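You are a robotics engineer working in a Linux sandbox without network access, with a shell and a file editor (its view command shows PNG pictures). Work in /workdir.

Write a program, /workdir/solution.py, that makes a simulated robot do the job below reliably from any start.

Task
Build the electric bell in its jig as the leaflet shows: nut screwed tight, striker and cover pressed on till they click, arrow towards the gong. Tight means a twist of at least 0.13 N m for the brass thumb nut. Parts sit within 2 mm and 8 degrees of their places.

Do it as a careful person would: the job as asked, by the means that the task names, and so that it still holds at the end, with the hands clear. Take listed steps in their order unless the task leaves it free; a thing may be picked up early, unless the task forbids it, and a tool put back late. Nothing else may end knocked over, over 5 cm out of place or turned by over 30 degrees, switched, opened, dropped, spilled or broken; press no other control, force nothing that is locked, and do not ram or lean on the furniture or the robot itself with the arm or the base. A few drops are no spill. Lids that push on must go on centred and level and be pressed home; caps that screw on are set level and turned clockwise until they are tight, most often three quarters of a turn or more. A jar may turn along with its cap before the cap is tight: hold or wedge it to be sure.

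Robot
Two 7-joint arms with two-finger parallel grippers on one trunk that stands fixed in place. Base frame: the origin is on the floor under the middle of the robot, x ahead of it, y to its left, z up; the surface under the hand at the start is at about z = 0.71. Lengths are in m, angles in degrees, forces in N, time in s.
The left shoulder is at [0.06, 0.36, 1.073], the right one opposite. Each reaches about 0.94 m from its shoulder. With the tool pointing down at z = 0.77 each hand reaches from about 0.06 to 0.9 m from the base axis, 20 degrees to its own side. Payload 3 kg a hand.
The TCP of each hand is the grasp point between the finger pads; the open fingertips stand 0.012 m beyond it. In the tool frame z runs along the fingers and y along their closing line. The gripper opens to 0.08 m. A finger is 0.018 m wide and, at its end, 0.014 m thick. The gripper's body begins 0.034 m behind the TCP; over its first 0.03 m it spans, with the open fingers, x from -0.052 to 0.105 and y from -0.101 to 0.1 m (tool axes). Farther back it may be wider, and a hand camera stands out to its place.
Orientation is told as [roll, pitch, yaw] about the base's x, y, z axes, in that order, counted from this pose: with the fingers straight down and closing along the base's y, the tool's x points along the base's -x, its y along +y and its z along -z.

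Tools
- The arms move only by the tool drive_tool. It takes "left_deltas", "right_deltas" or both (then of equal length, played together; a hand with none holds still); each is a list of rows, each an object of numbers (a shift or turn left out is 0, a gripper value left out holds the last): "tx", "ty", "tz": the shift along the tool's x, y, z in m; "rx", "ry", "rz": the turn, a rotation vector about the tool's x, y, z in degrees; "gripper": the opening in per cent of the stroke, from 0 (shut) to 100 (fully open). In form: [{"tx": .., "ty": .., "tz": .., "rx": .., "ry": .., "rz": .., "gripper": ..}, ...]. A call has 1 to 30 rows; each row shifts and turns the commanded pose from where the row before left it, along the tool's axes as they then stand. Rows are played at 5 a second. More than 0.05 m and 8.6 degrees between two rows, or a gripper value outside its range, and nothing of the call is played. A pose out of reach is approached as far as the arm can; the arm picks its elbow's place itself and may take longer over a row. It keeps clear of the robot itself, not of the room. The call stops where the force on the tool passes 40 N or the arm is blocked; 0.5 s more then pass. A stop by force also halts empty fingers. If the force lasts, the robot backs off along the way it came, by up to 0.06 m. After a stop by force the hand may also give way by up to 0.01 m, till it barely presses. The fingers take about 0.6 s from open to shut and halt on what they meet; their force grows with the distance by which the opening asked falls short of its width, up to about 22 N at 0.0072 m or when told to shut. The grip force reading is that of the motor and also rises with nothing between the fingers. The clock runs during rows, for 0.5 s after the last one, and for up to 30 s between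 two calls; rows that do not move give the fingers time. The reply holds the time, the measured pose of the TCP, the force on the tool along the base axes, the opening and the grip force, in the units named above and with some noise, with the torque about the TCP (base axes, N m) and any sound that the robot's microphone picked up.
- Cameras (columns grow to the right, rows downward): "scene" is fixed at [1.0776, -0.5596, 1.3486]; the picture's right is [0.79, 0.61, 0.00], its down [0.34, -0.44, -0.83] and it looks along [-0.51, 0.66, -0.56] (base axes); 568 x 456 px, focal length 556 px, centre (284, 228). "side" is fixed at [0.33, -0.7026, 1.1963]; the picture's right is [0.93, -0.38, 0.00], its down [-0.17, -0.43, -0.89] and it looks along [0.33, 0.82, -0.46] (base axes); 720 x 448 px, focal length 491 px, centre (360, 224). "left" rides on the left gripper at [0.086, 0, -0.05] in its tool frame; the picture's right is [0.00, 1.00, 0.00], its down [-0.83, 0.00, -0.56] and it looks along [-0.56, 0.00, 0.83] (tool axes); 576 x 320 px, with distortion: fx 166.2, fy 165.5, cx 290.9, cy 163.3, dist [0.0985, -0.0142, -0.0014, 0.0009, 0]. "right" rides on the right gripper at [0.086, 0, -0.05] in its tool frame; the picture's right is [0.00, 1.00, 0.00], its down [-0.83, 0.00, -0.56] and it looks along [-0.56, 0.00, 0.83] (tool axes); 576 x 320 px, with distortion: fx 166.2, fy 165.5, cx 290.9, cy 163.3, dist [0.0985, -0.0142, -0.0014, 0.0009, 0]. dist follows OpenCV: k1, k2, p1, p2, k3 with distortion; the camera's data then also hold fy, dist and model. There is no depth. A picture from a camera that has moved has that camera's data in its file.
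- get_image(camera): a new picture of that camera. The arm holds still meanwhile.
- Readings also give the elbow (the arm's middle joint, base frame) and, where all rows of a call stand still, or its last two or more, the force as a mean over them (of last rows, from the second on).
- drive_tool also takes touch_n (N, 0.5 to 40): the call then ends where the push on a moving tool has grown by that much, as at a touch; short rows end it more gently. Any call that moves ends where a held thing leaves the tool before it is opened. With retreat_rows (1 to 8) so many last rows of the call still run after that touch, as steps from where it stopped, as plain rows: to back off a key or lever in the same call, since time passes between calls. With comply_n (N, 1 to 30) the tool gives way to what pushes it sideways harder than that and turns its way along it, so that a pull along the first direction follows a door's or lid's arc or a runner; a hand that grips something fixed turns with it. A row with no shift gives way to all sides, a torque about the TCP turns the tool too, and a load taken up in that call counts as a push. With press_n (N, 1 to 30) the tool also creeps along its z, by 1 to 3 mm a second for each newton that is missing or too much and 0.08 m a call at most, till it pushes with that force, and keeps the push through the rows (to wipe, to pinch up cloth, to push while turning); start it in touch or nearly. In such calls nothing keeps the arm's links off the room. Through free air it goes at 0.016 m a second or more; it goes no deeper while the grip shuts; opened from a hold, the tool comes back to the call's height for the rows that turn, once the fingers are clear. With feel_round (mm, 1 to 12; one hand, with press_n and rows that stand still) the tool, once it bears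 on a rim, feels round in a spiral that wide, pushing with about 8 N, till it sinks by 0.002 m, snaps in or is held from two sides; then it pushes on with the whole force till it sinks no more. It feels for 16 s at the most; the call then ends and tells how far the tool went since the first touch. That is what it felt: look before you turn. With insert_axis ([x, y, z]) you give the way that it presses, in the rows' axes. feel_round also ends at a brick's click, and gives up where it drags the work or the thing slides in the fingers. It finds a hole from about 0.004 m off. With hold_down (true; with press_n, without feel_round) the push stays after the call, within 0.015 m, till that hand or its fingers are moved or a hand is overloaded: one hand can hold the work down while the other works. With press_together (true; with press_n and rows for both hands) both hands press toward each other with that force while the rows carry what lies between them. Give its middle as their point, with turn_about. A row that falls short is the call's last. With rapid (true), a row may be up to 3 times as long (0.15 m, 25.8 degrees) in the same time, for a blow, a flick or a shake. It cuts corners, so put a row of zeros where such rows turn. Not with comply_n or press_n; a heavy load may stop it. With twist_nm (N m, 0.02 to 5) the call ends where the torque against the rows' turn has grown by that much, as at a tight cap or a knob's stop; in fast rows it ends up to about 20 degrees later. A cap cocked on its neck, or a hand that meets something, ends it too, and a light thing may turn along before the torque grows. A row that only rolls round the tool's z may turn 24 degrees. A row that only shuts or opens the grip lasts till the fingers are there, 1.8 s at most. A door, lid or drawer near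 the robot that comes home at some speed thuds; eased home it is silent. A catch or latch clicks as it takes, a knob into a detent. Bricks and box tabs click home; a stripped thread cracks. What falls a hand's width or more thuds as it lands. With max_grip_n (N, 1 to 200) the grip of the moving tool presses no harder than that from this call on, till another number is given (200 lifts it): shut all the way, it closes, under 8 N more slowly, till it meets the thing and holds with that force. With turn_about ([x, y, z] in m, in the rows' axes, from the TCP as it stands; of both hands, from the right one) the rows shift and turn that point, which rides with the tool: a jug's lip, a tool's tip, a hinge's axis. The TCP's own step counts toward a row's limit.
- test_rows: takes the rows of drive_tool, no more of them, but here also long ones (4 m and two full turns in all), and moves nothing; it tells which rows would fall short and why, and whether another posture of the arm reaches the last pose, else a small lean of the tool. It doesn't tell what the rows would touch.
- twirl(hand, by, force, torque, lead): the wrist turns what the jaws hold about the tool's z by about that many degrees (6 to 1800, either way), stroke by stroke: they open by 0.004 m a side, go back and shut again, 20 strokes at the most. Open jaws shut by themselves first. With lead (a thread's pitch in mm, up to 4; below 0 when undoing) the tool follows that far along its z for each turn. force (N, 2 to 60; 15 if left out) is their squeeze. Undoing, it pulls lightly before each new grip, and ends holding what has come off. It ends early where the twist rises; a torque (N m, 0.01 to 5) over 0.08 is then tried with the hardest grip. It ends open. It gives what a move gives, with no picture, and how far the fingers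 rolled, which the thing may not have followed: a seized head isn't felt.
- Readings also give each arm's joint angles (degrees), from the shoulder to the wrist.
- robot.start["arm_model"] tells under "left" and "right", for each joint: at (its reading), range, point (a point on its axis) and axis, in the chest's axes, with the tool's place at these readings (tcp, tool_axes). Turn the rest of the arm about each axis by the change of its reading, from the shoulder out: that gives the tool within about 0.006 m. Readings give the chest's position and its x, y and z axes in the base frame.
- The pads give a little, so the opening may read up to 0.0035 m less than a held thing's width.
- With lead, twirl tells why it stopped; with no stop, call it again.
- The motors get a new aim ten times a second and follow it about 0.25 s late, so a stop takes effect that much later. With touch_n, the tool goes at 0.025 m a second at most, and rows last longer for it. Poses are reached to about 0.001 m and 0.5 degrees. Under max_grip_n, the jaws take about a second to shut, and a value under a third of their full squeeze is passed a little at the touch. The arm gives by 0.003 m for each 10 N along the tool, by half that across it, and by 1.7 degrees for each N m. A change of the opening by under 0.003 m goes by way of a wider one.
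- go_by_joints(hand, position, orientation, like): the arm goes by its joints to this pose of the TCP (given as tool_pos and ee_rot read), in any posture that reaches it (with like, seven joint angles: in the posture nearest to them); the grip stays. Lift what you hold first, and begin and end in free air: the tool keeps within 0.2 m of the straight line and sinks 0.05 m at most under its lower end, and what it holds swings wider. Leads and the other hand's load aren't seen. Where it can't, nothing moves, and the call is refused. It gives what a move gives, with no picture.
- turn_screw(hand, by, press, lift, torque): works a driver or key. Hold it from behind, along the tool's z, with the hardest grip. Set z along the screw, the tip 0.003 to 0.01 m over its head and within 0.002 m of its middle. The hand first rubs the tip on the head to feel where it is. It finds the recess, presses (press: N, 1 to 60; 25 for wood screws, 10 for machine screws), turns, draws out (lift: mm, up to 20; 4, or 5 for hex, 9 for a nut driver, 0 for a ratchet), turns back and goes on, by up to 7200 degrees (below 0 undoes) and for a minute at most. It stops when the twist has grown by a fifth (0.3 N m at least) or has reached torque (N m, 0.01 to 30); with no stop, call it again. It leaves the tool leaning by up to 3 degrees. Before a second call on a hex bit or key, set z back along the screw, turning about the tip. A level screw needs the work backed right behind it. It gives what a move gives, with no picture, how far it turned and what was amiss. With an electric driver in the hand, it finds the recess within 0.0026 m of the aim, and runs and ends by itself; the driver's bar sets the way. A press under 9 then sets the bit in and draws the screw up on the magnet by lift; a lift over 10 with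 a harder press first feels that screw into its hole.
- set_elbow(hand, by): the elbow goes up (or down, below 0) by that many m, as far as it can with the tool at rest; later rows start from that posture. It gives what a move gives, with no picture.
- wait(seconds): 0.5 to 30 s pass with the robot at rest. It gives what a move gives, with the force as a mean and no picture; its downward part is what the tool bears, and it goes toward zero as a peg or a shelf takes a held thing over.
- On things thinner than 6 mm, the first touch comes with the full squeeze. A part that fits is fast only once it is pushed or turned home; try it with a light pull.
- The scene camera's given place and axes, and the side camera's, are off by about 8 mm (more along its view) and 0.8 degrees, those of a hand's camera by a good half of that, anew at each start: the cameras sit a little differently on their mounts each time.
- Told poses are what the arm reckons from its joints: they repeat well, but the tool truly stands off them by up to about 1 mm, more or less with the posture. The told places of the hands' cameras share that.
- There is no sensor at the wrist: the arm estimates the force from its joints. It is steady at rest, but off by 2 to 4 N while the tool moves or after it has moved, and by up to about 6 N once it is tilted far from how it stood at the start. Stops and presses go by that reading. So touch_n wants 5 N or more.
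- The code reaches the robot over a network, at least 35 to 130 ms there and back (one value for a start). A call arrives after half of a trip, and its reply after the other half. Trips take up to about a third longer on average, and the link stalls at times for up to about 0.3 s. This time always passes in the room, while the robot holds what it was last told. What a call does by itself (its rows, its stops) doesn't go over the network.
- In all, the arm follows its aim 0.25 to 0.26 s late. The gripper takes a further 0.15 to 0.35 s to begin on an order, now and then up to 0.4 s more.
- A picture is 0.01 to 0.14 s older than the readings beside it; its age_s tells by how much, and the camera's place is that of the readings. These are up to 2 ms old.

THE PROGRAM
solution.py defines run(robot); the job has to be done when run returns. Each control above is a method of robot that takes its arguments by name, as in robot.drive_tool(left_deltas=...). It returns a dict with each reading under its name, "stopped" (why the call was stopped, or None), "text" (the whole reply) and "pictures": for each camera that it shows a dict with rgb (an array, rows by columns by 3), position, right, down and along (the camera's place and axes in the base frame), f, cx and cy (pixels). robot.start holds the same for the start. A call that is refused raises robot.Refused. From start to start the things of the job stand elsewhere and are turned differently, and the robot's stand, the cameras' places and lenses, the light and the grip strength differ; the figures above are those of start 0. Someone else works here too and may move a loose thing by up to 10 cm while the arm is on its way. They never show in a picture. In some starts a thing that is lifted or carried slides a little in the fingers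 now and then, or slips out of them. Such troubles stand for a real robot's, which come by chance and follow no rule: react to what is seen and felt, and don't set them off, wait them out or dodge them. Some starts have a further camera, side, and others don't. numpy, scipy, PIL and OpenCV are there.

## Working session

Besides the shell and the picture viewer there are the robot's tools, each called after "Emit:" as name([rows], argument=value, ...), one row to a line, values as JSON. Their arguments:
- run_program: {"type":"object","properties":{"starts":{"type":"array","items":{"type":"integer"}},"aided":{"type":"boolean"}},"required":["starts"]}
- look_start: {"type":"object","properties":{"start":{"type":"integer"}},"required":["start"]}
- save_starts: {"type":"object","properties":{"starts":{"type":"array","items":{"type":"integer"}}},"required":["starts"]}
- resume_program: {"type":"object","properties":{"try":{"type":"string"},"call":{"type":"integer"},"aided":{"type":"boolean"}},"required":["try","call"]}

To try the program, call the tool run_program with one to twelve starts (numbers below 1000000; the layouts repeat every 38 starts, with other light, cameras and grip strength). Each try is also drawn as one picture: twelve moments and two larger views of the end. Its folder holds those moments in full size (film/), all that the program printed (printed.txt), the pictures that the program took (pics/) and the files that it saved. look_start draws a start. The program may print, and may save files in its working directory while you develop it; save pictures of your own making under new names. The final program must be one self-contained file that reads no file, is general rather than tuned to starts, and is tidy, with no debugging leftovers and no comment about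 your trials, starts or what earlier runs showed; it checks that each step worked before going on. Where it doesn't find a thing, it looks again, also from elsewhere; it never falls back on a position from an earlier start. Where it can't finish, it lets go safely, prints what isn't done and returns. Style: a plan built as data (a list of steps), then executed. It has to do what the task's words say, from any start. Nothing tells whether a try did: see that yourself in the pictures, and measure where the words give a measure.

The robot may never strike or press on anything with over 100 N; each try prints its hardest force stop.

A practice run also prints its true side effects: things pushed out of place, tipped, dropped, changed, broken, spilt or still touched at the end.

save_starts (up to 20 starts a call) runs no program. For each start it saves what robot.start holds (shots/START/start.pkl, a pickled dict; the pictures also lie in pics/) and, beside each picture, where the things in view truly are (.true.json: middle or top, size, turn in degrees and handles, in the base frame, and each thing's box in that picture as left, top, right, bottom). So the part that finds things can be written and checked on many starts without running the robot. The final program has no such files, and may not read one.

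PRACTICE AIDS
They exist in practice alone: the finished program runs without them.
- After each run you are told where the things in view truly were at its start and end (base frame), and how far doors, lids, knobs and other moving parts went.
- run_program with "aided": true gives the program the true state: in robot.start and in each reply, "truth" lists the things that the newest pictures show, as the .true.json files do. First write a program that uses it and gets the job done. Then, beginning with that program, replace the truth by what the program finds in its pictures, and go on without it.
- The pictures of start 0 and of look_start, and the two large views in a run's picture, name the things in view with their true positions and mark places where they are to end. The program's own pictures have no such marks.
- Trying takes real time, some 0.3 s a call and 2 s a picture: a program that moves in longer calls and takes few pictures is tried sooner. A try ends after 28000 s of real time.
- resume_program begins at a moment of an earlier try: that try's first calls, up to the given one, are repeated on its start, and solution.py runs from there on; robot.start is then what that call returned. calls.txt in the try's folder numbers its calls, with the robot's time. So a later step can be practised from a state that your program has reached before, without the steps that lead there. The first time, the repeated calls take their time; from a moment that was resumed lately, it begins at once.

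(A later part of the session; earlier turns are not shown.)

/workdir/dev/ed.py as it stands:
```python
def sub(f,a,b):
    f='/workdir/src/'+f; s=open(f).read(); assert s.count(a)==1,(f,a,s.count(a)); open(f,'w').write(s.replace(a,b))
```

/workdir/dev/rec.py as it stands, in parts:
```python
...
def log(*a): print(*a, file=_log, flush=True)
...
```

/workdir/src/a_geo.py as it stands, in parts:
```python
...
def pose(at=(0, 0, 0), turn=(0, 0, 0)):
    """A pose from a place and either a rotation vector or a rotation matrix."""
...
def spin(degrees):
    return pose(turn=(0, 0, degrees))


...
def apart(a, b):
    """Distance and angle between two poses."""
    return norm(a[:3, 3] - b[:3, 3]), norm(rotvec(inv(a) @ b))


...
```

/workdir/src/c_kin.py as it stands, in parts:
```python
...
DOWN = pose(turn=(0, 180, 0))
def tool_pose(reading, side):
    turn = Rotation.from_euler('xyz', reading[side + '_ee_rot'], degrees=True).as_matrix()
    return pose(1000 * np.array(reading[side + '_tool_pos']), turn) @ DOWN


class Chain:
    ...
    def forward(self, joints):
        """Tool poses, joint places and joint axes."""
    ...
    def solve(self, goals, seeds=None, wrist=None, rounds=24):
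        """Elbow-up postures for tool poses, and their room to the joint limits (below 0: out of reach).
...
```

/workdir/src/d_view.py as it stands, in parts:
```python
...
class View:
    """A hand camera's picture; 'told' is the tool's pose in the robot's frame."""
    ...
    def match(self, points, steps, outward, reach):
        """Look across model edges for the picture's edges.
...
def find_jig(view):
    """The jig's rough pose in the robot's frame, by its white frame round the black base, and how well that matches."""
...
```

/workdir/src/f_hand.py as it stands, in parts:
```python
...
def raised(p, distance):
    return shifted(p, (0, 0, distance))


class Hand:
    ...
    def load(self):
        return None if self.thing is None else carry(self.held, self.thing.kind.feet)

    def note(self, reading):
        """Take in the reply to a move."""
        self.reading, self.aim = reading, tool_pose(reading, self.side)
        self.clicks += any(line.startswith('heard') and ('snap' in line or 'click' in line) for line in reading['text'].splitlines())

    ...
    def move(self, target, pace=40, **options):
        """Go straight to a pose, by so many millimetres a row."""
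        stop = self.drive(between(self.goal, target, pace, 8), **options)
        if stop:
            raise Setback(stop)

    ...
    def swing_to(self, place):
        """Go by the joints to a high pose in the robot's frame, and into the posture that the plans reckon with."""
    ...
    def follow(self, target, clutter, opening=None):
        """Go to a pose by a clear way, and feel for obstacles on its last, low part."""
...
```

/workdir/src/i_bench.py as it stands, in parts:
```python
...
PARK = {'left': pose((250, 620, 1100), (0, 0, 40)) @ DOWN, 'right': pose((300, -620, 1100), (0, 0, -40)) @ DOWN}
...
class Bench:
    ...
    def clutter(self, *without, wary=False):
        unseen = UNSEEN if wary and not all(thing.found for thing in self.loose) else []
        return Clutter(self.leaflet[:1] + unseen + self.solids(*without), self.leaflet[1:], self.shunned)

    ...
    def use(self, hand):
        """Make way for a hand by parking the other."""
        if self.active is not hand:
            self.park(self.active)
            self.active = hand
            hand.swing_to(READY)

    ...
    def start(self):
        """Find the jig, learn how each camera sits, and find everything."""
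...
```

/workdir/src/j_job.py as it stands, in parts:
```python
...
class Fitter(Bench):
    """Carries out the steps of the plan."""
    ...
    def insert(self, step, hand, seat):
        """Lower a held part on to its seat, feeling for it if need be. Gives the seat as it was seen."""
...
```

```bash
cd /workdir; cat src/j_job.py; cat dev/rec.py dev/wrap.py dev/build.sh
```

```text
# ---------------------------------------------------------------- the job

# seat: the part's place in the jig's frame. rise: how far over it the part is free of what it goes on.
# short: how far over it the fingers let go. enough: a part that has come down this far is well on.
# lean, facings: how far the hand may lean there, and how the wrist may be turned.
# top, spread: the height at which fingertips can press on the part, and their opening for that.
Step = namedtuple('Step', 'part seat rise short enough lean facings top spread finish')
PLAN = [Step('yoke', (YOKE_X, 0, 8), 6, 0, 3, 20, (180, 0), 29, 20, 'set'),
        Step('coil', (YOKE_X, 15, 15.8), 21.2, 11.5, 14, 10, (180, 0), 19, 10, 'set'),
        Step('coil', (YOKE_X, -15, 15.8), 21.2, 11.5, 14, 10, (180, 0), 19, 10, 'set'),
        Step('spacer', (STUD_X, 0, 8), 29.5, 0, 5, 10, (180, 0, 90), 18, 8, 'set'),
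        Step('gong', (STUD_X, 0, 10.5), 12, 0, 4, 10, (180, 0), 16.7, 9, 'set'),
        Step('nut', (STUD_X, 0, 27.5), 10, 0, 8, 0, (90, 180, 0), 13.8, 0, 'screw'),
        Step('striker', (PILLAR_X, 0, 38), 6.5, 0, 4, 20, (180, 0, 90, 270), 11.6, 0, 'click'),
        Step('cover', (COVER_X, 0, 8), 42, 0, 6, 20, (180, 0, 90, 270), 47, 0, 'click')]
PATIENCE = 40                                          # actions spent on one step at the most
PITCH, THREAD_TURNS, TIGHT = 1, 5.5, (0.18, 0.18, 0.18, 0.16, 0.16, 0.14, 0.14, 0.14)      # mm, turns, N m asked for in turn
Move = namedtuple('Move', 'action thing hand first second')


def fit_in_hand(kind, view, held, clue):
    """How a part truly sits between the pads, where it may have swivelled or slid, most likely downwards."""
    x, z, turn = np.mgrid[-10:11:2, -8:15:2, -36:37:6].reshape(3, -1)
    poses = view.tool @ stack(np.c_[x, 0 * x, z], turn[:, None] * EY) @ held
    starts = [(view.tool @ held, (0.5, 0.5, 0.5, 0.5, 2, 0.5))]
    starts += [(poses[k], (2, 0.5, 2, 0.5, 5, 0.5)) for k in distinct(kind, poses, kind.rate(poses, [clue], 100)[0], 2, 4)]
    fits = np.array([refine(kind, at, [view], (2, 1.5, 1.5), doubt, PILLAR, axes=view.tool[:3, :3])[0] for at, doubt in starts])
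    total, seen = kind.rate(fits, [clue])
    log('  in hand', (total / seen[0]).round(2), [np.r_[(inv(view.tool) @ f @ inv(held))[:3, 3], rotvec(inv(view.tool) @ f @ inv(held))[1]].round(1).tolist() for f in fits[[0, 1 + total[1:].argmax()]]])  #dev
    slides, down = (inv(view.tool) @ fits @ inv(held))[:, :3, 3], -view.tool[2, :3]
    odd = norm(slides - np.maximum(slides @ down, 0)[:, None] * down)
    total[1:] -= (0.15 + 0.05 * odd[1:]) * seen[0]
    return inv(view.tool) @ fits[total.argmax()]


class Fitter(Bench):
    """Carries out the steps of the plan."""

    troubles = ()                                      # what has gone wrong in the present step, and with which hand

    def carry_out(self, step):
        """Work at a step till its part is built in. Gives whether that came about."""
        thing = max((t for t in self.things if t.kind.name == step.part and not t.built), key=lambda t: t.at[2, 2] if t.found else -2)
        self.troubles = []
        for _ in range(PATIENCE):
            try:
                self.advance(step, thing)
            except (Setback, self.robot.Refused) as trouble:
                if str(trouble) not in dict(self.troubles):
                    print('%s: %s' % (step.part, trouble))
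                self.troubles.append((str(trouble), self.active))
                log('SETBACK', trouble)  #dev
                self.recover(step, thing)
            if thing.built:
                return True
        return False

    def advance(self, step, thing):
        """Do the next thing that brings a step nearer to its end."""
        log('ADVANCE', step.part, 't%d' % self.active.reading['time'], 'found' * thing.found, 'seated' * thing.seated, None if thing.at is None else (thing.middle.round(1), round(angle(thing.at[:3, 2], EZ))))  #dev
        if self.active.thing:
            self.unload(self.active)
        elif thing.seated:
            self.secure(step, thing, self.active)
        elif not thing.found:
            self.seek(thing)
        else:
            move = self.next_move(step, thing)
            subject = move.thing if move and thing.witness else thing
            hand = move.hand if move else min(self.nearest(thing), key=lambda hand: hand is thing.witness)
            log('  move', move and (move.action.__name__, move.thing.kind.name, move.hand.side))  #dev
            if subject.witness is not hand:
                self.study(subject, hand)
            else:
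                self.use(hand)
                move.action(step, *move[1:])

    def recover(self, step, thing):
        """Get clear after a setback, and take note if a part has left the fingers."""
        hand = self.active
        if hand.thing:
            hand.grip(0)
            if hand.opening < 2:
                hand.thing.put(raised(hand.tool @ hand.held, min(20 - hand.tool[2, 3], 0)), False)
                thing.seated = hand.thing is thing and norm((thing.middle - step.seat)[:2]) < 50
                hand.thing = None
        for other in self.loose:
            other.witness = None

    def next_move(self, step, thing):
        """Build a part in if it can be taken well; else move it, or what is in the way, into the open; else push it there."""
        hands = [(hand, (hand is not self.active) + sum(0.5 for _, which in self.troubles if which is hand)) for hand in self.hands]

        def direct(*without):
            return building_grip(step, thing.kind, thing.at, hands, self.clutter(thing, *without))

        def indirect(*without):
            clutter = self.clutter(thing, *without)
            return clearing_move(thing.kind, thing.at, hands, clutter, lambda at: building_grip(step, thing.kind, at, hands, clutter))

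        def pushing(*without):
            return pushing_move(thing.kind, thing.at, hands, self.clutter(thing, *without))

        def make_room(way):
            spots = [thing.middle, np.array(step.seat)]
            near = [t for t in self.loose if t.found and t is not thing and t.kind.name in PINCHES and norm(t.middle - spots).min() < 170]
            for other in sorted(near, key=lambda t: norm(t.middle - spots).min() - 2 * t.kind.radius):
                if way(other) and (found := clearing_move(other.kind, other.at, hands, self.clutter(other), avoid=spots)):
                    return Move(self.shift, other, *found[1:])
            return None

        if found := direct():
            return Move(self.build_in, thing, *found[1:])
        if thing.moves and thing.at[2, 2] > 0.9 and (move := make_room(direct)):
            return move
        if found := indirect():
            return Move(self.shift, thing, *found[1:])
        if move := make_room(direct) or make_room(indirect):
            return move
        if found := pushing():
            return Move(self.push, thing, *found[1:])
        return make_room(pushing)

    def close_in(self, thing, hand, tool, opening):
        """Bring the fingers to a pose beside a part, after a last look at it. Gives the pose, set right by that look."""
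        at = thing.at
        self.shunned.append(tool)
        hand.travel(backed(tool, APPROACH), self.clutter(), opening)
        view = hand.look()
        self.review([view])
        if thing.witness is not hand:
            raise Setback('the %s is not where it was' % thing.kind.name)
        thing.at = refine(thing.kind, at, thing.views + [view], (1.5, 1.5), (1, 1, 0.2, 0.2, 0.2, 3), BOARD + self.solids(thing))[0]
        log('  last look', thing.middle - carry(at, thing.kind.middle), rotvec(thing.at @ inv(at)))  #dev
        tool = thing.at @ inv(at) @ tool
        if self.clutter(thing).hand_room(np.array(between(hand.goal, tool, 10, 8)), opening, 0).min() < -3:
            raise Setback('something has come between the hand and the %s' % thing.kind.name)
        if hand.ease(tool, 3) > 3:
            hand.back_off(APPROACH)
            raise Setback('the fingers met something on their way to the %s' % thing.kind.name)
        return tool

    def pick(self, thing, hand, grip):
        """Take a part up."""
        log('  grip cost %.1f pinch %d turn %d lean %d aside %d gap %d width %.1f' % tuple(grip[k] for k in ('cost', 'pinch', 'turn', 'lean', 'aside', 'gap', 'width')), 'z', (thing.at @ grip['pose'])[:3, 2])  #dev
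        opening = min(grip['width'] + grip['gap'], 80)
        tool = self.close_in(thing, hand, thing.at @ grip['pose'], opening)
        hand.grip(0)
        if not max(grip['width'] - 6.5, 2) < hand.opening < grip['width'] + 3:
            hand.grip(opening)
            hand.back_off(APPROACH)
            raise Setback('the grip on the %s did not close as it should' % thing.kind.name)
        hand.thing, hand.held = thing, pose((inv(hand.tool) @ tool)[:3, 3] * (1, 0, 1)) @ inv(grip['pose'])
        thing.put(thing.at, False)
        hand.rise(APPROACH, self.clutter())

    def regard(self, hand):
        """Look at what the hand holds, and past it."""
        view, kind = hand.look(), hand.thing.kind
        if hand.opening < 2:
            raise Setback('the %s has left the fingers' % kind.name)
        hand.held = fit_in_hand(kind, view, hand.held, self.clues([view])[0])
        view.hand += [s.moved(hand.held) for s in kind.solids]
        self.review([view])
        return view

    def let_go(self, hand, at, gap):
        hand.grip(hand.opening + gap)
        hand.thing.put(at)
        hand.thing = None
        hand.back_off(APPROACH)

    def set_down(self, hand, place):
        """Put what the hand holds down gently."""
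        log('  set down at', carry(place, hand.thing.kind.middle), 'tilt', angle(place[:3, 2], EZ))  #dev
        hand.travel(raised(place, 20) @ inv(hand.held), self.clutter())
        self.regard(hand)
        tool = raised(place, -hand.thing.kind.clearance(place[None], GROUND)[0]) @ inv(hand.held)
        if self.clutter().hand_room(tool[None], hand.opening, 1, hand.load)[0] < -4:
            raise Setback('there is no room to set the %s down' % hand.thing.kind.name)
        hand.ease(raised(tool, -1.5), 1.5, 6)
        hand.thing.moves += 1
        self.let_go(hand, hand.tool @ hand.held, 10)

    def unload(self, hand):
        """Set a part down in the open as it hangs, else where it came from."""
        kind, clutter = hand.thing.kind, self.clutter()
        stand, spots = grounded(kind, (hand.tool @ hand.held)[None])[0], free_spots(kind, hand.tool[:3, 3], clutter)
        ways = placings(hand, stand, inv(hand.held), min(hand.opening + 10, 80), spots, clutter)
        self.set_down(hand, ways[0][1] if ways else hand.thing.at)

    def shift(self, step, thing, hand, grip, place):
        self.pick(thing, hand, grip)
        self.set_down(hand, place)

    def push(self, step, thing, hand, first, last):
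        way = (last - first)[:3, 3]
        left = hand.ease(shifted(self.close_in(thing, hand, first, 0), way), 4, 9)
        thing.put(shifted(thing.at, way - left * unit(way)))
        hand.back_off(APPROACH)

    def build_in(self, step, thing, hand, grip, seat):
        self.pick(thing, hand, grip)
        hand.clicks = 0
        seat = self.insert(step, hand, seat)
        thing.seated, thing.presses = True, 0
        if step.finish == 'screw':
            hand.thing = None
            thing.put(seat)
            self.screw(thing, hand, seat)
        else:
            self.let_go(hand, seat, 7)
            if step.finish == 'click':
                self.press(step, thing, hand)

    def insert(self, step, hand, seat):
        """Lower a held part on to its seat, feeling for it if need be. Gives the seat as it was seen."""
        for _ in range(3):
            hand.travel(raised(seat, step.rise + 10) @ inv(hand.held), self.clutter())
            seen = self.jig_shift([self.regard(hand)]) @ seat
            goal = seen @ inv(hand.held)
            log('  seat seen off by', (seen - seat)[:3, 3], 'lean', angle(goal[:3, 2], -EZ))  #dev
            if angle(goal[:3, 2], -EZ) > step.lean + 15 or self.clutter().hand_room(raised(goal, step.enough)[None], hand.opening, 0)[0] < -1:
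                raise Setback('the %s has slid too far in the fingers' % step.part)
            hand.move(raised(goal, step.rise + 5), 4)
            hand.ease(raised(goal, step.short or -1.5), 1.2, 8)
            log('  inserted, left', (hand.tool - goal)[:3, 3])  #dev
            if (hand.tool - goal)[2, 3] > step.enough and hand.opening > 2:
                hand.press(12, feel_round=3)
                log('  felt, left', (hand.tool - goal)[:3, 3])  #dev
            if (hand.tool - goal)[2, 3] <= step.enough:
                return seen
            hand.move(raised(hand.goal, 12), 4)
        raise Setback('the %s does not go on' % step.part)

    def reach_over(self, step, hand, point, opening):
        """Bring the hand, upright, over a point."""
        clutter = self.clutter()
        tools = np.array([pose(point) @ spin(facing) @ DOWN for facing in step.facings])
        costs = strain(hand, tools, clutter) + angle(tools[:, :3, 0], hand.tool[:3, 0]) / 90
        hand.travel(raised(tools[costs.argmin()], 20), clutter, opening)
        return tools[costs.argmin()]

    def press(self, step, thing, hand):
        """Press a part home with the fingertips; one that clicks, harder if it hasn't yet."""
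        tool = self.reach_over(step, hand, carry(thing.at, (0, 0, step.top + TIP)), step.spread)
        hand.ease(raised(tool, step.seat[2] - thing.at[2, 3] - 2), 1.5, 6)
        for force in (20, 30) if step.finish == 'click' else (10,):
            hand.press(force)
            log('  pressed', force, (hand.tool - tool)[:3, 3], 'clicks', hand.clicks)  #dev
            if hand.clicks:
                break
        thing.fast, thing.presses = hand.clicks > 0, thing.presses + 1
        hand.back_off(APPROACH)

    def screw(self, thing, hand, seat):
        """Run the nut that is between the fingers down its thread, stroke by stroke, and twist it tight."""
        thing.presses += 1
        axis, level, turned = seat[:3, 3] * (1, 1, 0), seat[2, 3] + 15.5, 0

        def upright(lift=0):
            along = hand.goal[:3, 0]
            return pose(axis + (level + lift) * EZ, (0, 0, np.degrees(np.arctan2(-along[1], -along[0])))) @ DOWN

        def roll(degrees):
            count = int(abs(degrees) // 23) + 1
            hand.drive([hand.goal @ spin(degrees * k / count) for k in range(1, count + 1)])

        while turned < 360 * THREAD_TURNS:
            hand.grip(0)
            stroke = np.clip(min(hand.roll_room()[0] - 20, 360 * THREAD_TURNS + 1 - turned), 8, 250)
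            start, turns = raised(hand.goal, -1.2 if turned < 360 else -0.5), np.linspace(0, stroke, int(stroke // 8.4) + 2)[1:]
            hand.drive([nudged(start, np.array([0, 0, -PITCH * turn / 360, 0, 0, -turn]), axis) for turn in turns])
            turned += stroke
            hand.grip(28)
            hand.drive(between(hand.goal, upright(max(4.5 - PITCH * turned / 360, 0)), 4, 4))
            roll(30 - hand.roll_room()[1] if turned < 360 * THREAD_TURNS else (hand.roll_room()[0] - hand.roll_room()[1]) / 2)
        proofs = 0
        for torque in TIGHT:
            hand.note(self.robot.twirl(hand=hand.side, by=240, force=60, torque=torque, lead=PITCH))
            proofs = proofs + 1 if 'torque asked for' in hand.reading['text'] else 0
            hand.drive(between(hand.goal, upright(), 4, 4))
            if proofs == 2:
                break
        thing.fast = proofs > 0
        hand.back_off(APPROACH)

    def seat_fit(self, step, thing, hand):
        """A part's pose at its seat, as seen from two sides, or None if it isn't there."""
        kind, seat = thing.kind, pose(step.seat)
        thing.put(seat)
        views = self.inspect(thing, hand)
        clues = self.clues(views, thing)
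        turns = [pose(kind.middle, turn) @ pose(-kind.middle) for turn in ((0, 0, 0), (0, 0, 90), (0, 0, 180), (180, 0, 0), (127.3, 127.3, 0))]
        fits = []
        for turn in turns[:5 if step.part in ('coil', 'nut') else 3 if step.part == 'cover' else 1]:
            poses = np.array([raised(seat, up) @ turn for up in range(-1, 14)])
            start = poses[kind.rate(poses, clues)[0].argmax()]
            fits.append(refine(kind, start, views, (2, 1.5, 1.5), (1, 1, 1, 2, 2, 4), PILLAR + self.solids(thing))[0])
        total, seen = kind.rate(np.array(fits), clues)
        best = (total - 0.15 * seen[0] * (np.arange(len(fits)) > 0)).argmax()
        at = inv(self.jig_shift(views)) @ fits[best]
        log('  seat fit', (total / seen).round(2), (at - seat)[:3, 3], rotvec(at), 'raw', (fits[best] - seat)[:3, 3])  #dev
        del clues
        self.review(views)
        return at if total[best] > 0 else None

    def secure(self, step, thing, hand):
        """See how a part sits in its seat, and make it fast or press it down if it needs that."""
        seat, at = pose(step.seat), self.seat_fit(step, thing, hand)
        if at is None:
            thing.seated = thing.found = False
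            raise Setback('the %s is not in its seat' % step.part)
        thing.at = min(at @ thing.kind.twins, key=lambda at: norm(rotvec(at)))
        off = (thing.at - seat)[:3, 3]
        askew = angle(thing.at[:3, 2], EZ) if thing.kind.turned else norm(rotvec(thing.at))
        home = off[2] < 1.5 + thing.presses and norm(off[:2]) < 2.5 and askew < 8
        if home and (thing.fast or step.finish == 'set' or step.finish == 'click' and thing.presses > 1):
            thing.at, thing.built = seat, True
        elif thing.fast and thing.presses > 2:
            raise Setback('the %s is fast but does not sit right' % step.part)
        elif askew > 20 or thing.presses > (2 if step.finish == 'click' else 0) and step.finish != 'screw':
            thing.seated = False
        elif step.finish == 'screw':
            hand.ease(self.reach_over(step, hand, thing.at[:3, 3] + (0, 0, 15), 30), 2)
            self.screw(thing, hand, raised(thing.at, -off[2]))
        else:
            self.press(step, thing, hand)

    def finish(self):
        """Put down whatever is still held, and take the hand away."""
        for action in (self.unload, self.lower, self.park):
            try:
                if self.active and (self.active.thing or action == self.park):
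                    action(self.active)
            except (Setback, self.robot.Refused) as trouble:
                print(trouble)

    def lower(self, hand):
        hand.ease(raised(hand.goal, BENCH_Z - hand.goal[2, 3]), 4)
        self.let_go(hand, hand.tool @ hand.held, 10)


def run(robot):
    fitter, todo = Fitter(robot), list(PLAN)
    for _ in range(3):
        try:
            fitter.start()
        except (Setback, robot.Refused) as trouble:
            print(trouble)
            continue
        while todo and fitter.carry_out(todo[0]):
            todo.pop(0)
        break
    fitter.finish()
    print('Not done: ' + ', '.join(step.part for step in todo) if todo else 'The bell is built.')
import pickle, time, resource
np.set_printoptions(precision=2, suppress=True, linewidth=200)
_count = [0]; _calls = [0]; _t0 = time.time(); _log = open('log.txt', 'w')
def log(*a): print(*a, file=_log, flush=True)
def _saved(self):
    self.reading = self.robot.wait(seconds=0.5)
    r = self.robot.get_image(camera=self.side)
    picture = r['pictures'][self.side]
    view = View(picture, tool_pose(self.reading, self.side), self.opening)
    view.put(self.tool, self.mount)
    view.truth = r.get('truth'); view.n = _count[0]
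    pickle.dump(dict(picture=picture, told=view.told, opening=view.opening, side=self.side, jig=self.jig, mount=self.mount, truth=r.get('truth'), tag=getattr(self, 'tag', '')), open('v%03d.pkl' % _count[0], 'wb'))
    log('  view', _count[0], self.side, self.tool[:3, 3])
    _count[0] += 1
    return view
Hand.look = _saved
class Spy:
    """logs every call"""
    def __init__(s, robot): s.r = robot; s.start = robot.start; s.Refused = robot.Refused; s.hands = {}
    def __getattr__(s, name):
        def call(**k):
            r = getattr(s.r, name)(**k); _calls[0] += 1
            if name == 'get_image' or name == 'wait' and k['seconds'] == 0.5: return r
            side = k.get('hand') or ('left' if 'left_deltas' in k else 'right'); h = s.hands.get(side)
            rows = k.get(side + '_deltas', [])
            opts = {a: b for a, b in k.items() if 'deltas' not in a and a != 'hand'}
            if h is not None:
                T = inv(h.jig) @ tool_pose(r, side)
                log('   #%d t%.0f %s %s n%d g%s %s -> %s F%s w%.1f gf%.0f j%s %s' % (_calls[0], r['time'], side[0], name[:5], len(rows), ('%.0f' % (0.8 * rows[0]['gripper']) if rows and 'gripper' in rows[0] else '-'), opts or '', T[:3, 3], np.round(r[side + '_wrist_force'], 0), 1000 * r[side + '_gripper_width'], r[side + '_grip_force'], np.round(r[side + '_joint angles'][:3]).astype(int), extra(r)))
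            return r
        return call
def extra(r):
    return ' | '.join(l for l in r['text'].split('\n') if l.strip() and not l.startswith(('left_', 'right_', 'chest', 'time')))[:400]
import traceback
_init = Hand.__init__
def _reg(self, robot, side): _init(self, robot, side); robot.hands[side] = self
Hand.__init__ = _reg
_run = run
def run(robot):
    try: _run(Spy(robot))
    except Exception: log(traceback.format_exc()); print(traceback.format_exc()[-600:])
    print('real', round(time.time() - _t0), 'cpu', round(time.process_time()), 'MB', resource.getrusage(0).ru_maxrss // 1024)
_regard = Fitter.regard
def _regard2(self, hand):
    before, kind = hand.held, hand.thing.kind
    view = _regard(self, hand)
    pickle.dump((view.n, kind.name, before, hand.held), open('h%03d.pkl' % view.n, 'wb'))
    near = [t for t in view.truth or [] if kind.name in t['name'] and 'wound' not in t['name'] and (kind.name != 'gong' or 'spacer' not in t['name'])]
    if near:
        t = min(near, key=lambda t: norm(1000 * np.array(t['centre']) - view.told[:3, 3]))
        true = carry(inv(view.told), 1000 * np.array(t['centre']))
        log('  TRUE slip', (true - carry(before, kind.middle)).round(1), 'fit', (carry(hand.held, kind.middle) - carry(before, kind.middle)).round(1), 'tilt', t['tilt'], 'mine', round(angle((view.tool @ before)[:3, 2], EZ)), round(angle((view.tool @ hand.held)[:3, 2], EZ)))
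    return view
Fitter.regard = _regard2
#!/bin/bash
# build.sh [extra files...] : concatenate src into solution.py
cd /workdir; python3 - "$@" <<'P'
import sys,glob
fs=sorted(glob.glob('src/[a-z]_*.py'))+sys.argv[1:]
open('solution.py','w').write('\n\n'.join(open(f).read().rstrip('\n')+'\n' for f in fs))
P
```

```bash
cd /workdir; ls runs | tail -12; cat dev/lg.sh; cat dev/live.py; cat dev/t41.py; grep -n "leant" runs/015_start*/log.txt | cut -c1-330
```

```text
012_start29
013_start1
014_start0
014_start1
015_start0
015_start17
015_start18
015_start3
015_start37
015_start4
015_start6
015_start7
#!/bin/bash
# lg.sh run [from-pattern [to-pattern]] ; B=1 leaves out the calls
f() { if [ -n "$B" ]; then grep -v '^   #'; else cat; fi; }
sed -n "/${2:-.}/,/${3:-ZZZZ}/p" /workdir/runs/$1/log.txt | f | grep -v '^  view\|^left_\|^right_\|^time\|^chest' | sed -E 's/(left|right) joints allow a turn about the tool.s z of: \[[^]]*\]( \| )?//; s/the force on the tool changed by as much as was asked.*/TOUCH/; s/, .insert_axis.: [^]]*]//; s/ +/ /g; s/\[ /[/g' | cut -c1-${W:-230}
from lib import *
import lib
def log(*a): pass
lib.log=log
class R: Refused=KeyError
def pk(run,k): return pickle.load(open('/workdir/runs/%s/v%03d.pkl'%(run,k),'rb'))
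def nviews(run): return len(glob.glob('/workdir/runs/%s/v*.pkl'%run))
@lru_cache
def cals(run):
    out={}
    for k in range(nviews(run)-1,9,-1):
        d=pk(run,k); out.setdefault(d['side'],(d['jig'],d['mount']))
        if len(out)==2: break
    for side,ks in (('right',range(5)),('left',range(5,10))):
        if side not in out:
            vs=[load('/workdir/runs/%s/v%03d.pkl'%(run,k)) for k in ks]
            out[side]=calibrate(vs,vs[0].d['jig'],find_pads(vs,vs[0].d['mount']),(8,6,4,3,2,1.5,1.5))[:2]
    return out
def lv(run,k):
    v=load('/workdir/runs/%s/v%03d.pkl'%(run,k)); j,m=cals(run)[v.side]; v.jig=j; v.put(inv(j)@v.told,m); return v
def truth(v,name): return [(carry(inv(v.jig),1000*np.array(t['centre'])),t) for t in v.d['truth'] or [] if name in t['name'] and 'wound' not in t['name'] and 'taped' not in t['name']]
def bench(run):
    n=int(run.split('start')[1]); r=R(); r.start=pickle.load(open('/workdir/shots/%d/start.pkl'%(n%38),'rb'))
    b=Fitter(r); b.active=b.hands[1]
    for h in b.hands: h.jig,h.mount=cals(run)[h.side]
    vs=[lv(run,k) for k in range(10)]
    b.leaflet=[s.moved(find_leaflet(vs)[0]) for s in LEAFLET]
    return b,vs
from live import *
def posture(h,T,j3):
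    j=h.chain.solve(h.jig@T[None])[0]
    for k in range(60):
        j[0,2]+=np.clip(j3[2]-j[0,2],-5,5); j[0,0]+=np.clip(j3[0]-j[0,0],-5,5)
        j,_=h.chain.solve(h.jig@T[None],j,rounds=4)
    return j
def balls(h,joints):
    _, points, axes = h.chain.forward(joints); axes = axes * h.chain.sense
    b = [points[:, 4] - back * axes[:, 4] + aside * axes[:, 5] for back, aside in FOREARM]
    b += [points[:, 6] - back * axes[:, 6] for back in (90, 130)]
    return carry(inv(h.jig), np.stack(b, 1))[0],carry(inv(h.jig),points[0])
for run,k,side,j3 in (('015_start17',29,1,(2,55,18)),('015_start4',25,0,(63,65,-39)),('015_start18',17,1,(-100,-26,126))):
    b,vs=bench(run); h=b.hands[side]; T=lv(run,k).tool
    print(run, 'leaflet corners x max',b.leaflet[1].corners[:,0].max(), b.leaflet[1].corners[[4,5,6,7]].round())
    for j in (h.chain.solve(h.jig@T[None])[0],posture(h,T,j3)):
        B,P=balls(h,j); print(j.round(), np.min([s.distance(B) for s in b.leaflet[1:]],0).round()-52, 'palm',np.min([s.distance(carry(T,PALM_POINTS)) for s in b.leaflet[1:]]).round(), 'elbow',P[3].round())
    print(B.round().tolist())
runs/015_start17/log.txt:192:   #130 t377 l drive n1 g- {'touch_n': 12} -> [-144.05   47.04   49.41] F[ 0. -3.  3.] w36.4 gf30 j[ 2 55 18] left joints allow a turn about the tool's z of: [100.0, -280.0] | the left wrist leant on something, up to 5 N
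runs/015_start4/log.txt:133:   #107 t259 r drive n2 g- {'touch_n': 12} -> [-140.97    5.34   35.96] F[ 2. -2.  2.] w26.4 gf33 j[ 63  65 -39] right joints allow a turn about the tool's z of: [120.0, -260.0] | the right forearm leant on something, up to 6 N | head pan, tilt: [-11.4, 54.1]
```

```bash
cd /workdir; cat dev/t40.py dev/both.sh dev/lib.py dev/ed.py; cat dev/t18.py
```

```text
from live import *
for run,nm in (('015_start17','striker'),('015_start18','striker'),('015_start37','tape'),('015_start0','tape')):
    b,vs=bench(run); b.find(b.things[:1],vs,b.things)
    if nm!='tape': b.find(b.things[1:2],vs,b.things)
    clues=b.clues(vs); kind=KINDS[nm]; solids=b.solids(); heights=stamp(GROUND.copy(),b.leaflet[:1]+solids)
    c,t=[x for v in vs for x in truth(v,'tape roll' if nm=='tape' else nm)][0]; print(run,c,t['tilt'])
    pl=likely_places(kind,clues,heights,8); print(np.array(pl)[:,:2].tolist())
    for places,sp in ((pl[:4],.25*kind.radius),(pl[:1],.25*kind.radius),(pl[:2],.25*kind.radius),([c],3),([c]*2,6),([c]*3,10)):
        t0=time.time(); s,at=search(kind,clues,heights,b.leaflet+BOARD+PILLAR+solids,places,sp); tot,seen=kind.rate(at[None],clues)
        print('  ',len(places),round(s),tot.round(),seen.round(),carry(at,kind.middle),round(angle(at[:3,2],EZ)),kind.clearance(at[None],heights),'%.1fs'%(time.time()-t0))
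export OMP_NUM_THREADS=1 OPENBLAS_NUM_THREADS=1; python3 $1 0 5 6 7 8 9 11 13 > /tmp/a.txt 2>&1 & python3 $1 14 17 18 19 25 29 33 37 > /tmp/b.txt 2>&1; wait; cat /tmp/a.txt /tmp/b.txt
import sys,glob,pickle,os,time,json
for _f in sorted(glob.glob('/workdir/src/[a-z]_*.py')): exec(compile(open(_f).read(),_f,'exec'),globals())
np.set_printoptions(precision=2,suppress=True,linewidth=170)
def load(f):
    d=pickle.load(open(f,'rb')); v=View(d['picture'],d['told'],d['opening']); v.m0=v.mount
    v.d=d; v.side=d['side']; v.name=os.path.basename(f)[:-4]; v.put(inv(d['jig'])@v.told,d['mount']); return v
def overlay(v,items,sc=5,size=(100,90),c=None,g=0.7,col=(0,255,0),r=14,label=''):
    uvs=[]
    for sh,T in items:
        i,_=sh.edges(carry(inv(T),v.eye)); P=carry(T,sh.points[i]); P=P[carry(v.back,P)[:,2]>10]; uvs.append(v.project(P))
    if c is None: c=(uvs[0].min(0)+uvs[0].max(0))/2
    elif len(c)==3: c=v.project(np.array([c],float))[0]
    o=np.array(c)-np.array(size)/2
    im=cv2.warpAffine(v.rgb,np.array([[sc,0,-o[0]*sc],[0,sc,-o[1]*sc]],float),(int(size[0]*sc),int(size[1]*sc)),flags=cv2.INTER_CUBIC)
    im=(255*(im/255.)**g).astype(np.uint8)[:,:,::-1].copy()
    for uv in uvs:
        for u in (uv-o)*sc: cv2.circle(im,(int(u[0]*16),int(u[1]*16)),r,col,-1,cv2.LINE_AA,4)
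    cv2.putText(im,getattr(v,'name','')+' '+label,(3,14),0,.45,(0,255,255),1)
    return im
def full(v,items,sc=1.5,**k): return overlay(v,items,sc,(576,320),(288,160),r=k.pop('r',8),**k)
def sheet(ims,cols,out='/workdir/pics/m.png'):
    ims=list(ims)
    while len(ims)%cols: ims.append(ims[0]*0)
    cv2.imwrite(out,np.vstack([np.hstack(ims[i:i+cols]) for i in range(0,len(ims),cols)]))
def ortho(v,xs,ys,z,res=0.5):
    X,Y=np.meshgrid(np.arange(*xs,res),np.arange(ys[1],ys[0],-res))
    return sample(v.rgb,v.project(np.stack([X,Y,X*0+z],-1)),cv2.INTER_CUBIC)[:,:,::-1].copy()
def sub(f,a,b):
    f='/workdir/src/'+f; s=open(f).read(); assert s.count(a)==1,(f,a,s.count(a)); open(f,'w').write(s.replace(a,b))
from data import *
GT=pickle.load(open('gt.pkl','rb'))
def cmp(k,T,G):
    G=[g for g in G if g['name'].endswith(k.name)]
    if not G: return 'at %s'%carry(T,k.middle).round()
    g=min(G,key=lambda g:norm(g['c']-carry(T,k.middle)))
    tilt=angle(T[:3,2],EZ); 
    if k.name=='spacer' and abs(tilt-g['tilt'])>90: tilt=180-tilt
    d=k.differ(T[None],g['T'])[0]; e=norm(g['c']-carry(T,k.middle))
    bad=e>2.5 or abs(tilt-g['tilt'])>5 or d>4
    return '%.1f/%.1f t%d/%d <<<<'%(e,d,tilt,g['tilt']) if bad else '%.1f'%e
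if __name__=='__main__':
  for n in [int(a) for a in sys.argv[1:]] or RUNS:
    vs=[v for v in loadrun(n) if v.tag=='survey']; t0=time.time()
    L=find_leaflet(vs)[0]; LF=[s.moved(L) for s in LEAFLET]
    cl=[Clues(v,LF) for v in vs]; H=stamp(GROUND.copy(),LF[:1]); out=[]; oth=LF+PILLAR+BOARD; res=[]
    for name in ('cover','tape','striker','gong','coil','coil','nut','spacer','yoke'):
        k=KINDS[name]; pl=likely_places(k,cl,H,4)
        R=search(k,cl,H,oth,pl,0.25*k.radius); s,T=R[0]; res.append((name,T,pl))
        tot,seen=k.rate(T[None],cl)
        out.append('%s %.2f(%.2f) %s'%(name,tot[0]/seen[0],R[1][0]/s if len(R)>1 else 0,cmp(k,T,GT[n])))
        sol=[x.moved(T) for x in k.solids]; stamp(H,sol); oth=oth+sol
        for c in cl: c.add(sol)
    pickle.dump((L,res),open('/tmp/det%d.pkl'%n,'wb'))
    print(n,'%ds'%(time.time()-t0),' | '.join(out),flush=True)
```

```bash
cd /workdir; python3 - <<'P'
import re,glob,numpy as np
for run in sorted(glob.glob('runs/015_start*')):
    J=[]
    for l in open(run+'/log.txt'):
        m=re.match(r'   #(\d+) t(\d+) (\w) (\w+) n(\d+).*-> \[(.*?)\] F.* j\[(.*?)\]',l)
        if m: J.append((m[3],m[4],int(m[5]),np.array(m[6].split(),float),np.array(m[7].split(),float)))
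    j3=np.array([j[4][2] for j in J]); print(run,len(J),np.percentile(abs(j3),[25,50,75,90,99]))
P
grep '^   #' runs/015_start4/log.txt | sed -E 's/^   (#[0-9]+) t[0-9]+ (.) (\w+) (n[0-9]+).*-> (\[[^]]*\]) F.* j(\[[^]]*\]).*/\1 \2 \3 \4 \5 \6/; s/\.[0-9]+//g; s/ +/ /g' | awk 'NR<=75' | paste - - 
```

```text
runs/015_start0 258 [ 4.   11.   20.   42.   46.86]
runs/015_start17 309 [ 6.   14.   18.   28.   34.84]
runs/015_start18 233 [ 5.  12.  25.  46.8 48. ]
runs/015_start3 98 [ 6.   11.   17.5  31.3  37.06]
runs/015_start37 244 [ 8. 12. 15. 26. 33.]
runs/015_start4 222 [ 7.   12.   33.75 41.   57.58]
runs/015_start6 256 [ 4.   12.   27.   36.5  51.35]
runs/015_start7 276 [ 6. 13. 18. 28. 47.]
#1 l go_by n0 [ 249 619 1100] [-53 -43 -1]	#2 r drive n12 [ 8 2 90] [14 18 13]
#5 r drive n15 [ 1 -19 144] [23 10 6]	#8 r drive n7 [ 71 142 125] [13 36 2]
#11 r drive n6 [202 30 134] [ 6 17 -2]	#14 r drive n12 [194 -1. 118] [12 7 -6]
#17 r drive n15 [-127 114 374] [26 17 9]	#18 r go_by n0 [ 492 -187 375] [-46 -36 -1]
#19 l go_by n0 [-125 114 375] [32 17 2]	#20 l drive n13 [-9 -0 89 ] [34 38 14]
#23 l drive n15 [ -0 -21 145] [45 32 4]	#26 l drive n8 [-70 140 125 ] [30 58 4]
#29 l drive n9 [-121 -0 135] [31 30 6]	#32 l drive n14 [-156 -0 135] [ 50 18 -12]
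#35 l drive n10 [ -78 -102 106] [53 20 -2]	#38 l drive n17 [-92 -92 106] [33 20 16]
#41 l drive n3 [-88 -91 89] [37 23 12]	#42 l drive n4 [-81 -91 66] [42 26 7]
#45 l drive n15 [-80 -91 21] [43 33 6]	#46 l drive n1 [-80 -91 21] [43 33 6]
#47 l drive n6 [-81 -91 66] [42 26 8]	#48 l drive n11 [-28 -0 84] [30 37 18]
#49 l drive n1 [-28 0. 44] [32 42 15]	#52 l drive n2 [-28 -0 39] [33 42 14]
#53 l drive n11 [-28 0 29] [33 44 14]	#54 l drive n1 [-28 0 29] [33 44 14]
#55 l drive n6 [-27 -0 73] [32 38 16]	#56 l drive n2 [-39 2 112] [29 33 18]
#59 l drive n17 [-24 10 113] [14 40 36]	#62 l drive n4 [-124 47 100] [ 2 36 35]
#65 l drive n17 [-140 39 100] [19 29 18]	#68 l drive n5 [-135 40 85] [25 31 12]
#69 l drive n6 [-126 41 68] [32 34 5]	#72 l drive n15 [-128 38 23] [32 40 5]
#73 l drive n1 [-128 38 23] [32 40 5]	#74 l drive n6 [-128 37 69] [32 34 6]
#75 l drive n10 [-28 15 85] [32 39 16]	#76 l drive n1 [-27 15 69] [32 41 16]
#79 l drive n2 [-27 14 65] [33 42 15]	#80 l drive n13 [-28 14 50] [33 43 15]
#81 l drive n1 [-28 14 50] [33 43 15]	#82 l drive n6 [-23. 15 95] [32 39 16]
#83 l drive n6 [-39. 10 117] [36 32 11]	#86 l drive n17 [-31 25 116 ] [19 38 28]
#89 l drive n24 [-126 114 376] [26 17 10]	#90 l go_by n0 [-747 -236 375] [-53 -43 -1]
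#91 r go_by n0 [-127 114 375] [32 17 2]	#92 r drive n15 [-142 -132 122 ] [39 12 12]
#93 r drive n1 [-142 -132 82. ] [44 19 7]	#96 r drive n28 [-126 -124 81] [ 9 23 36]
#99 r drive n30 [-138 -155 41] [114 41 -54]	#100 r drive n1 [-138 -156 40] [119 45 -56]
#103 r drive n15 [-135 -130 3] [114 53 -49]	#104 r drive n1 [-136 -130 4] [114 53 -49]
#105 r drive n6 [-135 -130 48] [118 46 -54]	#106 r drive n26 [-141 5 118] [ 65 57 -42]
#107 r drive n2 [-140 5 35] [ 63 65 -39]	#110 r drive n16 [-141 4 14] [ 58 71 -36]
#111 r drive n1 [-141 4 14] [ 58 71 -36]	#112 r drive n6 [-149 36 44] [ 52 74 -35]
#113 r drive n15 [-148 -2 95] [ 99 48 -58]	#116 r drive n17 [-135 -7 95] [ 88 36 -45]
#119 r drive n5 [-139 -6 83] [ 83 36 -39]	#120 r drive n7 [-143 -5 68] [ 76 35 -31]
#123 r drive n15 [-141 -2 23] [ 71 41 -26]	#124 r drive n1 [-141 -2 23] [ 71 41 -26]
#125 r drive n6 [-140 -2. 69] [ 76 35 -31]	#126 r drive n10 [-31 -14 85] [ 86 31 -47]
#127 r drive n1 [-30 -15 70] [ 83 32 -44]	#130 r drive n2 [-31 -15 65] [ 83 34 -44]
#131 r drive n13 [-30 -15 50] [ 81 35 -41]	#132 r drive n1 [-30 -15 50] [ 81 35 -41]
#133 r drive n6 [-35 -15 95] [ 88 30 -50]	#134 r drive n2 [-22 -20 108] [ 86 24 -49]
#137 r drive n17 [-24 -7 108] [ 65 19 -30]	
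```

```bash
cd /workdir; python3 -c "
import pickle,numpy as np
np.set_printoptions(precision=3,suppress=True)
s=pickle.load(open('shots/0/start.pkl','rb'))
for side in ('left','right'):
    m=s['arm_model'][side]
    for k in m: print(side,k,np.array(m[k]).tolist())
"; head -c 1500 runs/015_start4/calls.txt; ls runs/015_start4 | grep -v pkl
```

```text
left at [-2.59, -3.23, -0.07, 124.19, 0.01, 59.06, -2.64]
left range [[-164.0, 164.0], [-99.0, 99.0], [-164.0, 164.0], [6.0, 174.0], [-164.0, 164.0], [-33.0, 179.0], [-209.0, 119.0]]
left point [[0.06, 0.36, 0.0], [0.06, 0.36, 0.0], [0.0422, 0.3592, 0.3155], [0.1245, 0.363, 0.3201], [0.4958, 0.3802, 0.1934], [0.4958, 0.3802, 0.1934], [0.5837, 0.3843, 0.0863]]
left axis [[0.0, 0.0, -1.0], [-0.0452, 0.999, 0.0], [0.0563, 0.0025, -0.9984], [-0.0464, 0.9989, -0.0001], [-0.8566, -0.0397, 0.5144], [-0.0465, 0.9989, -0.0002], [0.0003, 0.0002, 1.0]]
left slides [False, False, False, False, False, False, False]
left tcp [0.5837, 0.3843, -0.0137]
left tool_axes [[-1.0, -0.0004, 0.0003], [-0.0004, 1.0, -0.0002], [-0.0003, -0.0002, -1.0]]
right at [16.0, 13.5, 5.39, 102.81, -1.4, 63.76, 21.9]
right range [[-164.0, 164.0], [-99.0, 99.0], [-164.0, 164.0], [6.0, 174.0], [-164.0, 164.0], [-33.0, 179.0], [-209.0, 119.0]]
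right point [[0.06, -0.36, 0.0], [0.06, -0.36, 0.0], [0.1309, -0.3397, 0.3073], [0.2055, -0.3102, 0.2881], [0.5598, -0.1702, 0.1923], [0.5598, -0.1702, 0.1923], [0.6414, -0.1374, 0.0853]]
right axis [[0.0, 0.0, 1.0], [-0.2757, 0.9613, 0.0], [0.2243, 0.0643, 0.9724], [-0.3623, 0.9318, 0.0219], [0.8324, 0.3341, -0.4422], [-0.3724, 0.9281, 0.0001], [-0.0001, 0.0001, -1.0]]
right slides [False, False, False, False, False, False, False]
right tcp [0.6414, -0.1374, -0.0147]
right tool_axes [[-1.0, 0.0006, 0.0001], [0.0006, 1.0, 0.0001], [-0.0001, 0.0001, -1.0]]
1 2.8 s go_by_joints
2 6.1 s drive_tool
3 7.2 s wait
4 7.3 s get_image
5 11.1 s drive_tool
6 12.2 s wait
7 12.3 s get_image
8 14.6 s drive_tool
9 15.6 s wait
10 15.7 s get_image
11 17.8 s drive_tool
12 18.8 s wait
13 18.9 s get_image
14 22.2 s drive_tool
15 23.3 s wait
16 23.4 s get_image
17 27.7 s drive_tool
18 30.8 s go_by_joints
19 34.0 s go_by_joints
20 37.6 s drive_tool
21 38.7 s wait
22 38.8 s get_image
23 42.7 s drive_tool
24 43.8 s wait
25 43.8 s get_image
26 46.3 s drive_tool
27 47.4 s wait
28 47.5 s get_image
29 50.1 s drive_tool
30 51.3 s wait
31 51.4 s get_image
32 55.1 s drive_tool
33 56.2 s wait
34 56.2 s get_image
35 88.8 s drive_tool
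36 90.0 s wait
37 90.1 s get_image
38 94.4 s drive_tool
39 95.5 s wait
40 95.6 s get_image
41 102.2 s drive_tool
42 103.7 s drive_tool
43 104.8 s wait
44 104.9 s get_image
45 108.8 s drive_tool
46 110.5 s drive_tool
47 112.4 s drive_tool
48 115.4 s drive_tool
49 117.6 s drive_tool
50 118.7 s wait
51 118.8 s get_image
52 120.6 s drive_tool
53 123.4 s drive_tool
54 125.0 s drive_tool
55 126.8 s drive_tool
56 128.7 s drive_tool
57 129.8 s wait
58 129.9 s get_image
59 134.3 s drive_tool
60 135.4 s wait
61 135.5 s get_image
62 142.2 s drive_tool
63 143.3 s wait
64 143.4 s get_image
65 147.7 s drive_tool
66 148.8 s wait
67 148.9 s get_image
68 157.8 s drive_tool
69 159.6 s drive_tool
70 160.7 s wait
71 160.8 s get_image
72 164.8 s drive_tool
73 166.4 s drive_tool
74 168.3 s drive_tool
75 171.0 s drive_tool
76 172.2 s drive_tool
77 173.3calls.txt
film
film.png
log.txt
pics
printed.txt
solution.py
```

```bash
cd /workdir; python3 - <<'P'
import sys; sys.path.insert(0,'dev')
from ed import sub
sub('j_job.py',"'found' * thing.found, 'seated' * thing.seated,","'found' * bool(thing.found), 'seated' * bool(thing.seated),")
P
cat > dev/x7.py <<'P'
def log(*a): print(*a)
np.set_printoptions(precision=0, suppress=True, linewidth=200)
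def run(robot):
    b = Fitter(robot); right, left = b.hands
    score, jig = max((find_jig(View(robot.start['pictures'][h.side], tool_pose(robot.start, h.side), 80)) for h in b.hands), key=lambda f: f[0])
    right.jig = left.jig = jig
    left.swing_to(PARK['left']); b.active = right
    c = b.clutter()
    def T(x, y, z, yaw, lean=0): return pose((x, y, z)) @ spin(yaw) @ pose(turn=(0, lean, 0)) @ DOWN
    for h, poses in ((right, [T(-140, -130, 230, 0), T(-138, -150, 230, 200, 30), T(-140, 5, 260, 120, -30), T(200, 100, 200, 300, 20)]),
                     (left, [T(-144, 47, 300, 0), T(-210, -13, 330, 200), T(-200, -60, 330, 90, 30), T(100, -100, 200, 270, -20)])):
        b.use(h)
        for p in poses:
            try: h.follow(p, c)
            except Setback as e: print(e); continue
            ideal = h.chain.solve(h.jig @ p[None])[0]
            print(h.side, 'real', h.joints, 'ideal', ideal[0], 'elbow', 1000 * np.array(h.reading[h.side + '_elbow']), h.chain.forward(ideal)[1][0, 3]); t0 = h.reading['time']; tool = h.tool
            h.note(robot.set_elbow(hand=h.side, by=0.3))
            print('   set', h.joints, 1000 * np.array(h.reading[h.side + '_elbow']), 't %.1f' % (h.reading['time'] - t0), 'moved %.1f %.1f' % apart(tool, h.tool), [l for l in h.reading['text'].splitlines() if not l.startswith(('left', 'right', 'time', 'chest', 'head'))])
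            h.move(raised(p, -40), 20); print('   down', h.joints)
P
dev/build.sh dev/x7.py
```

```text
(no output)
```

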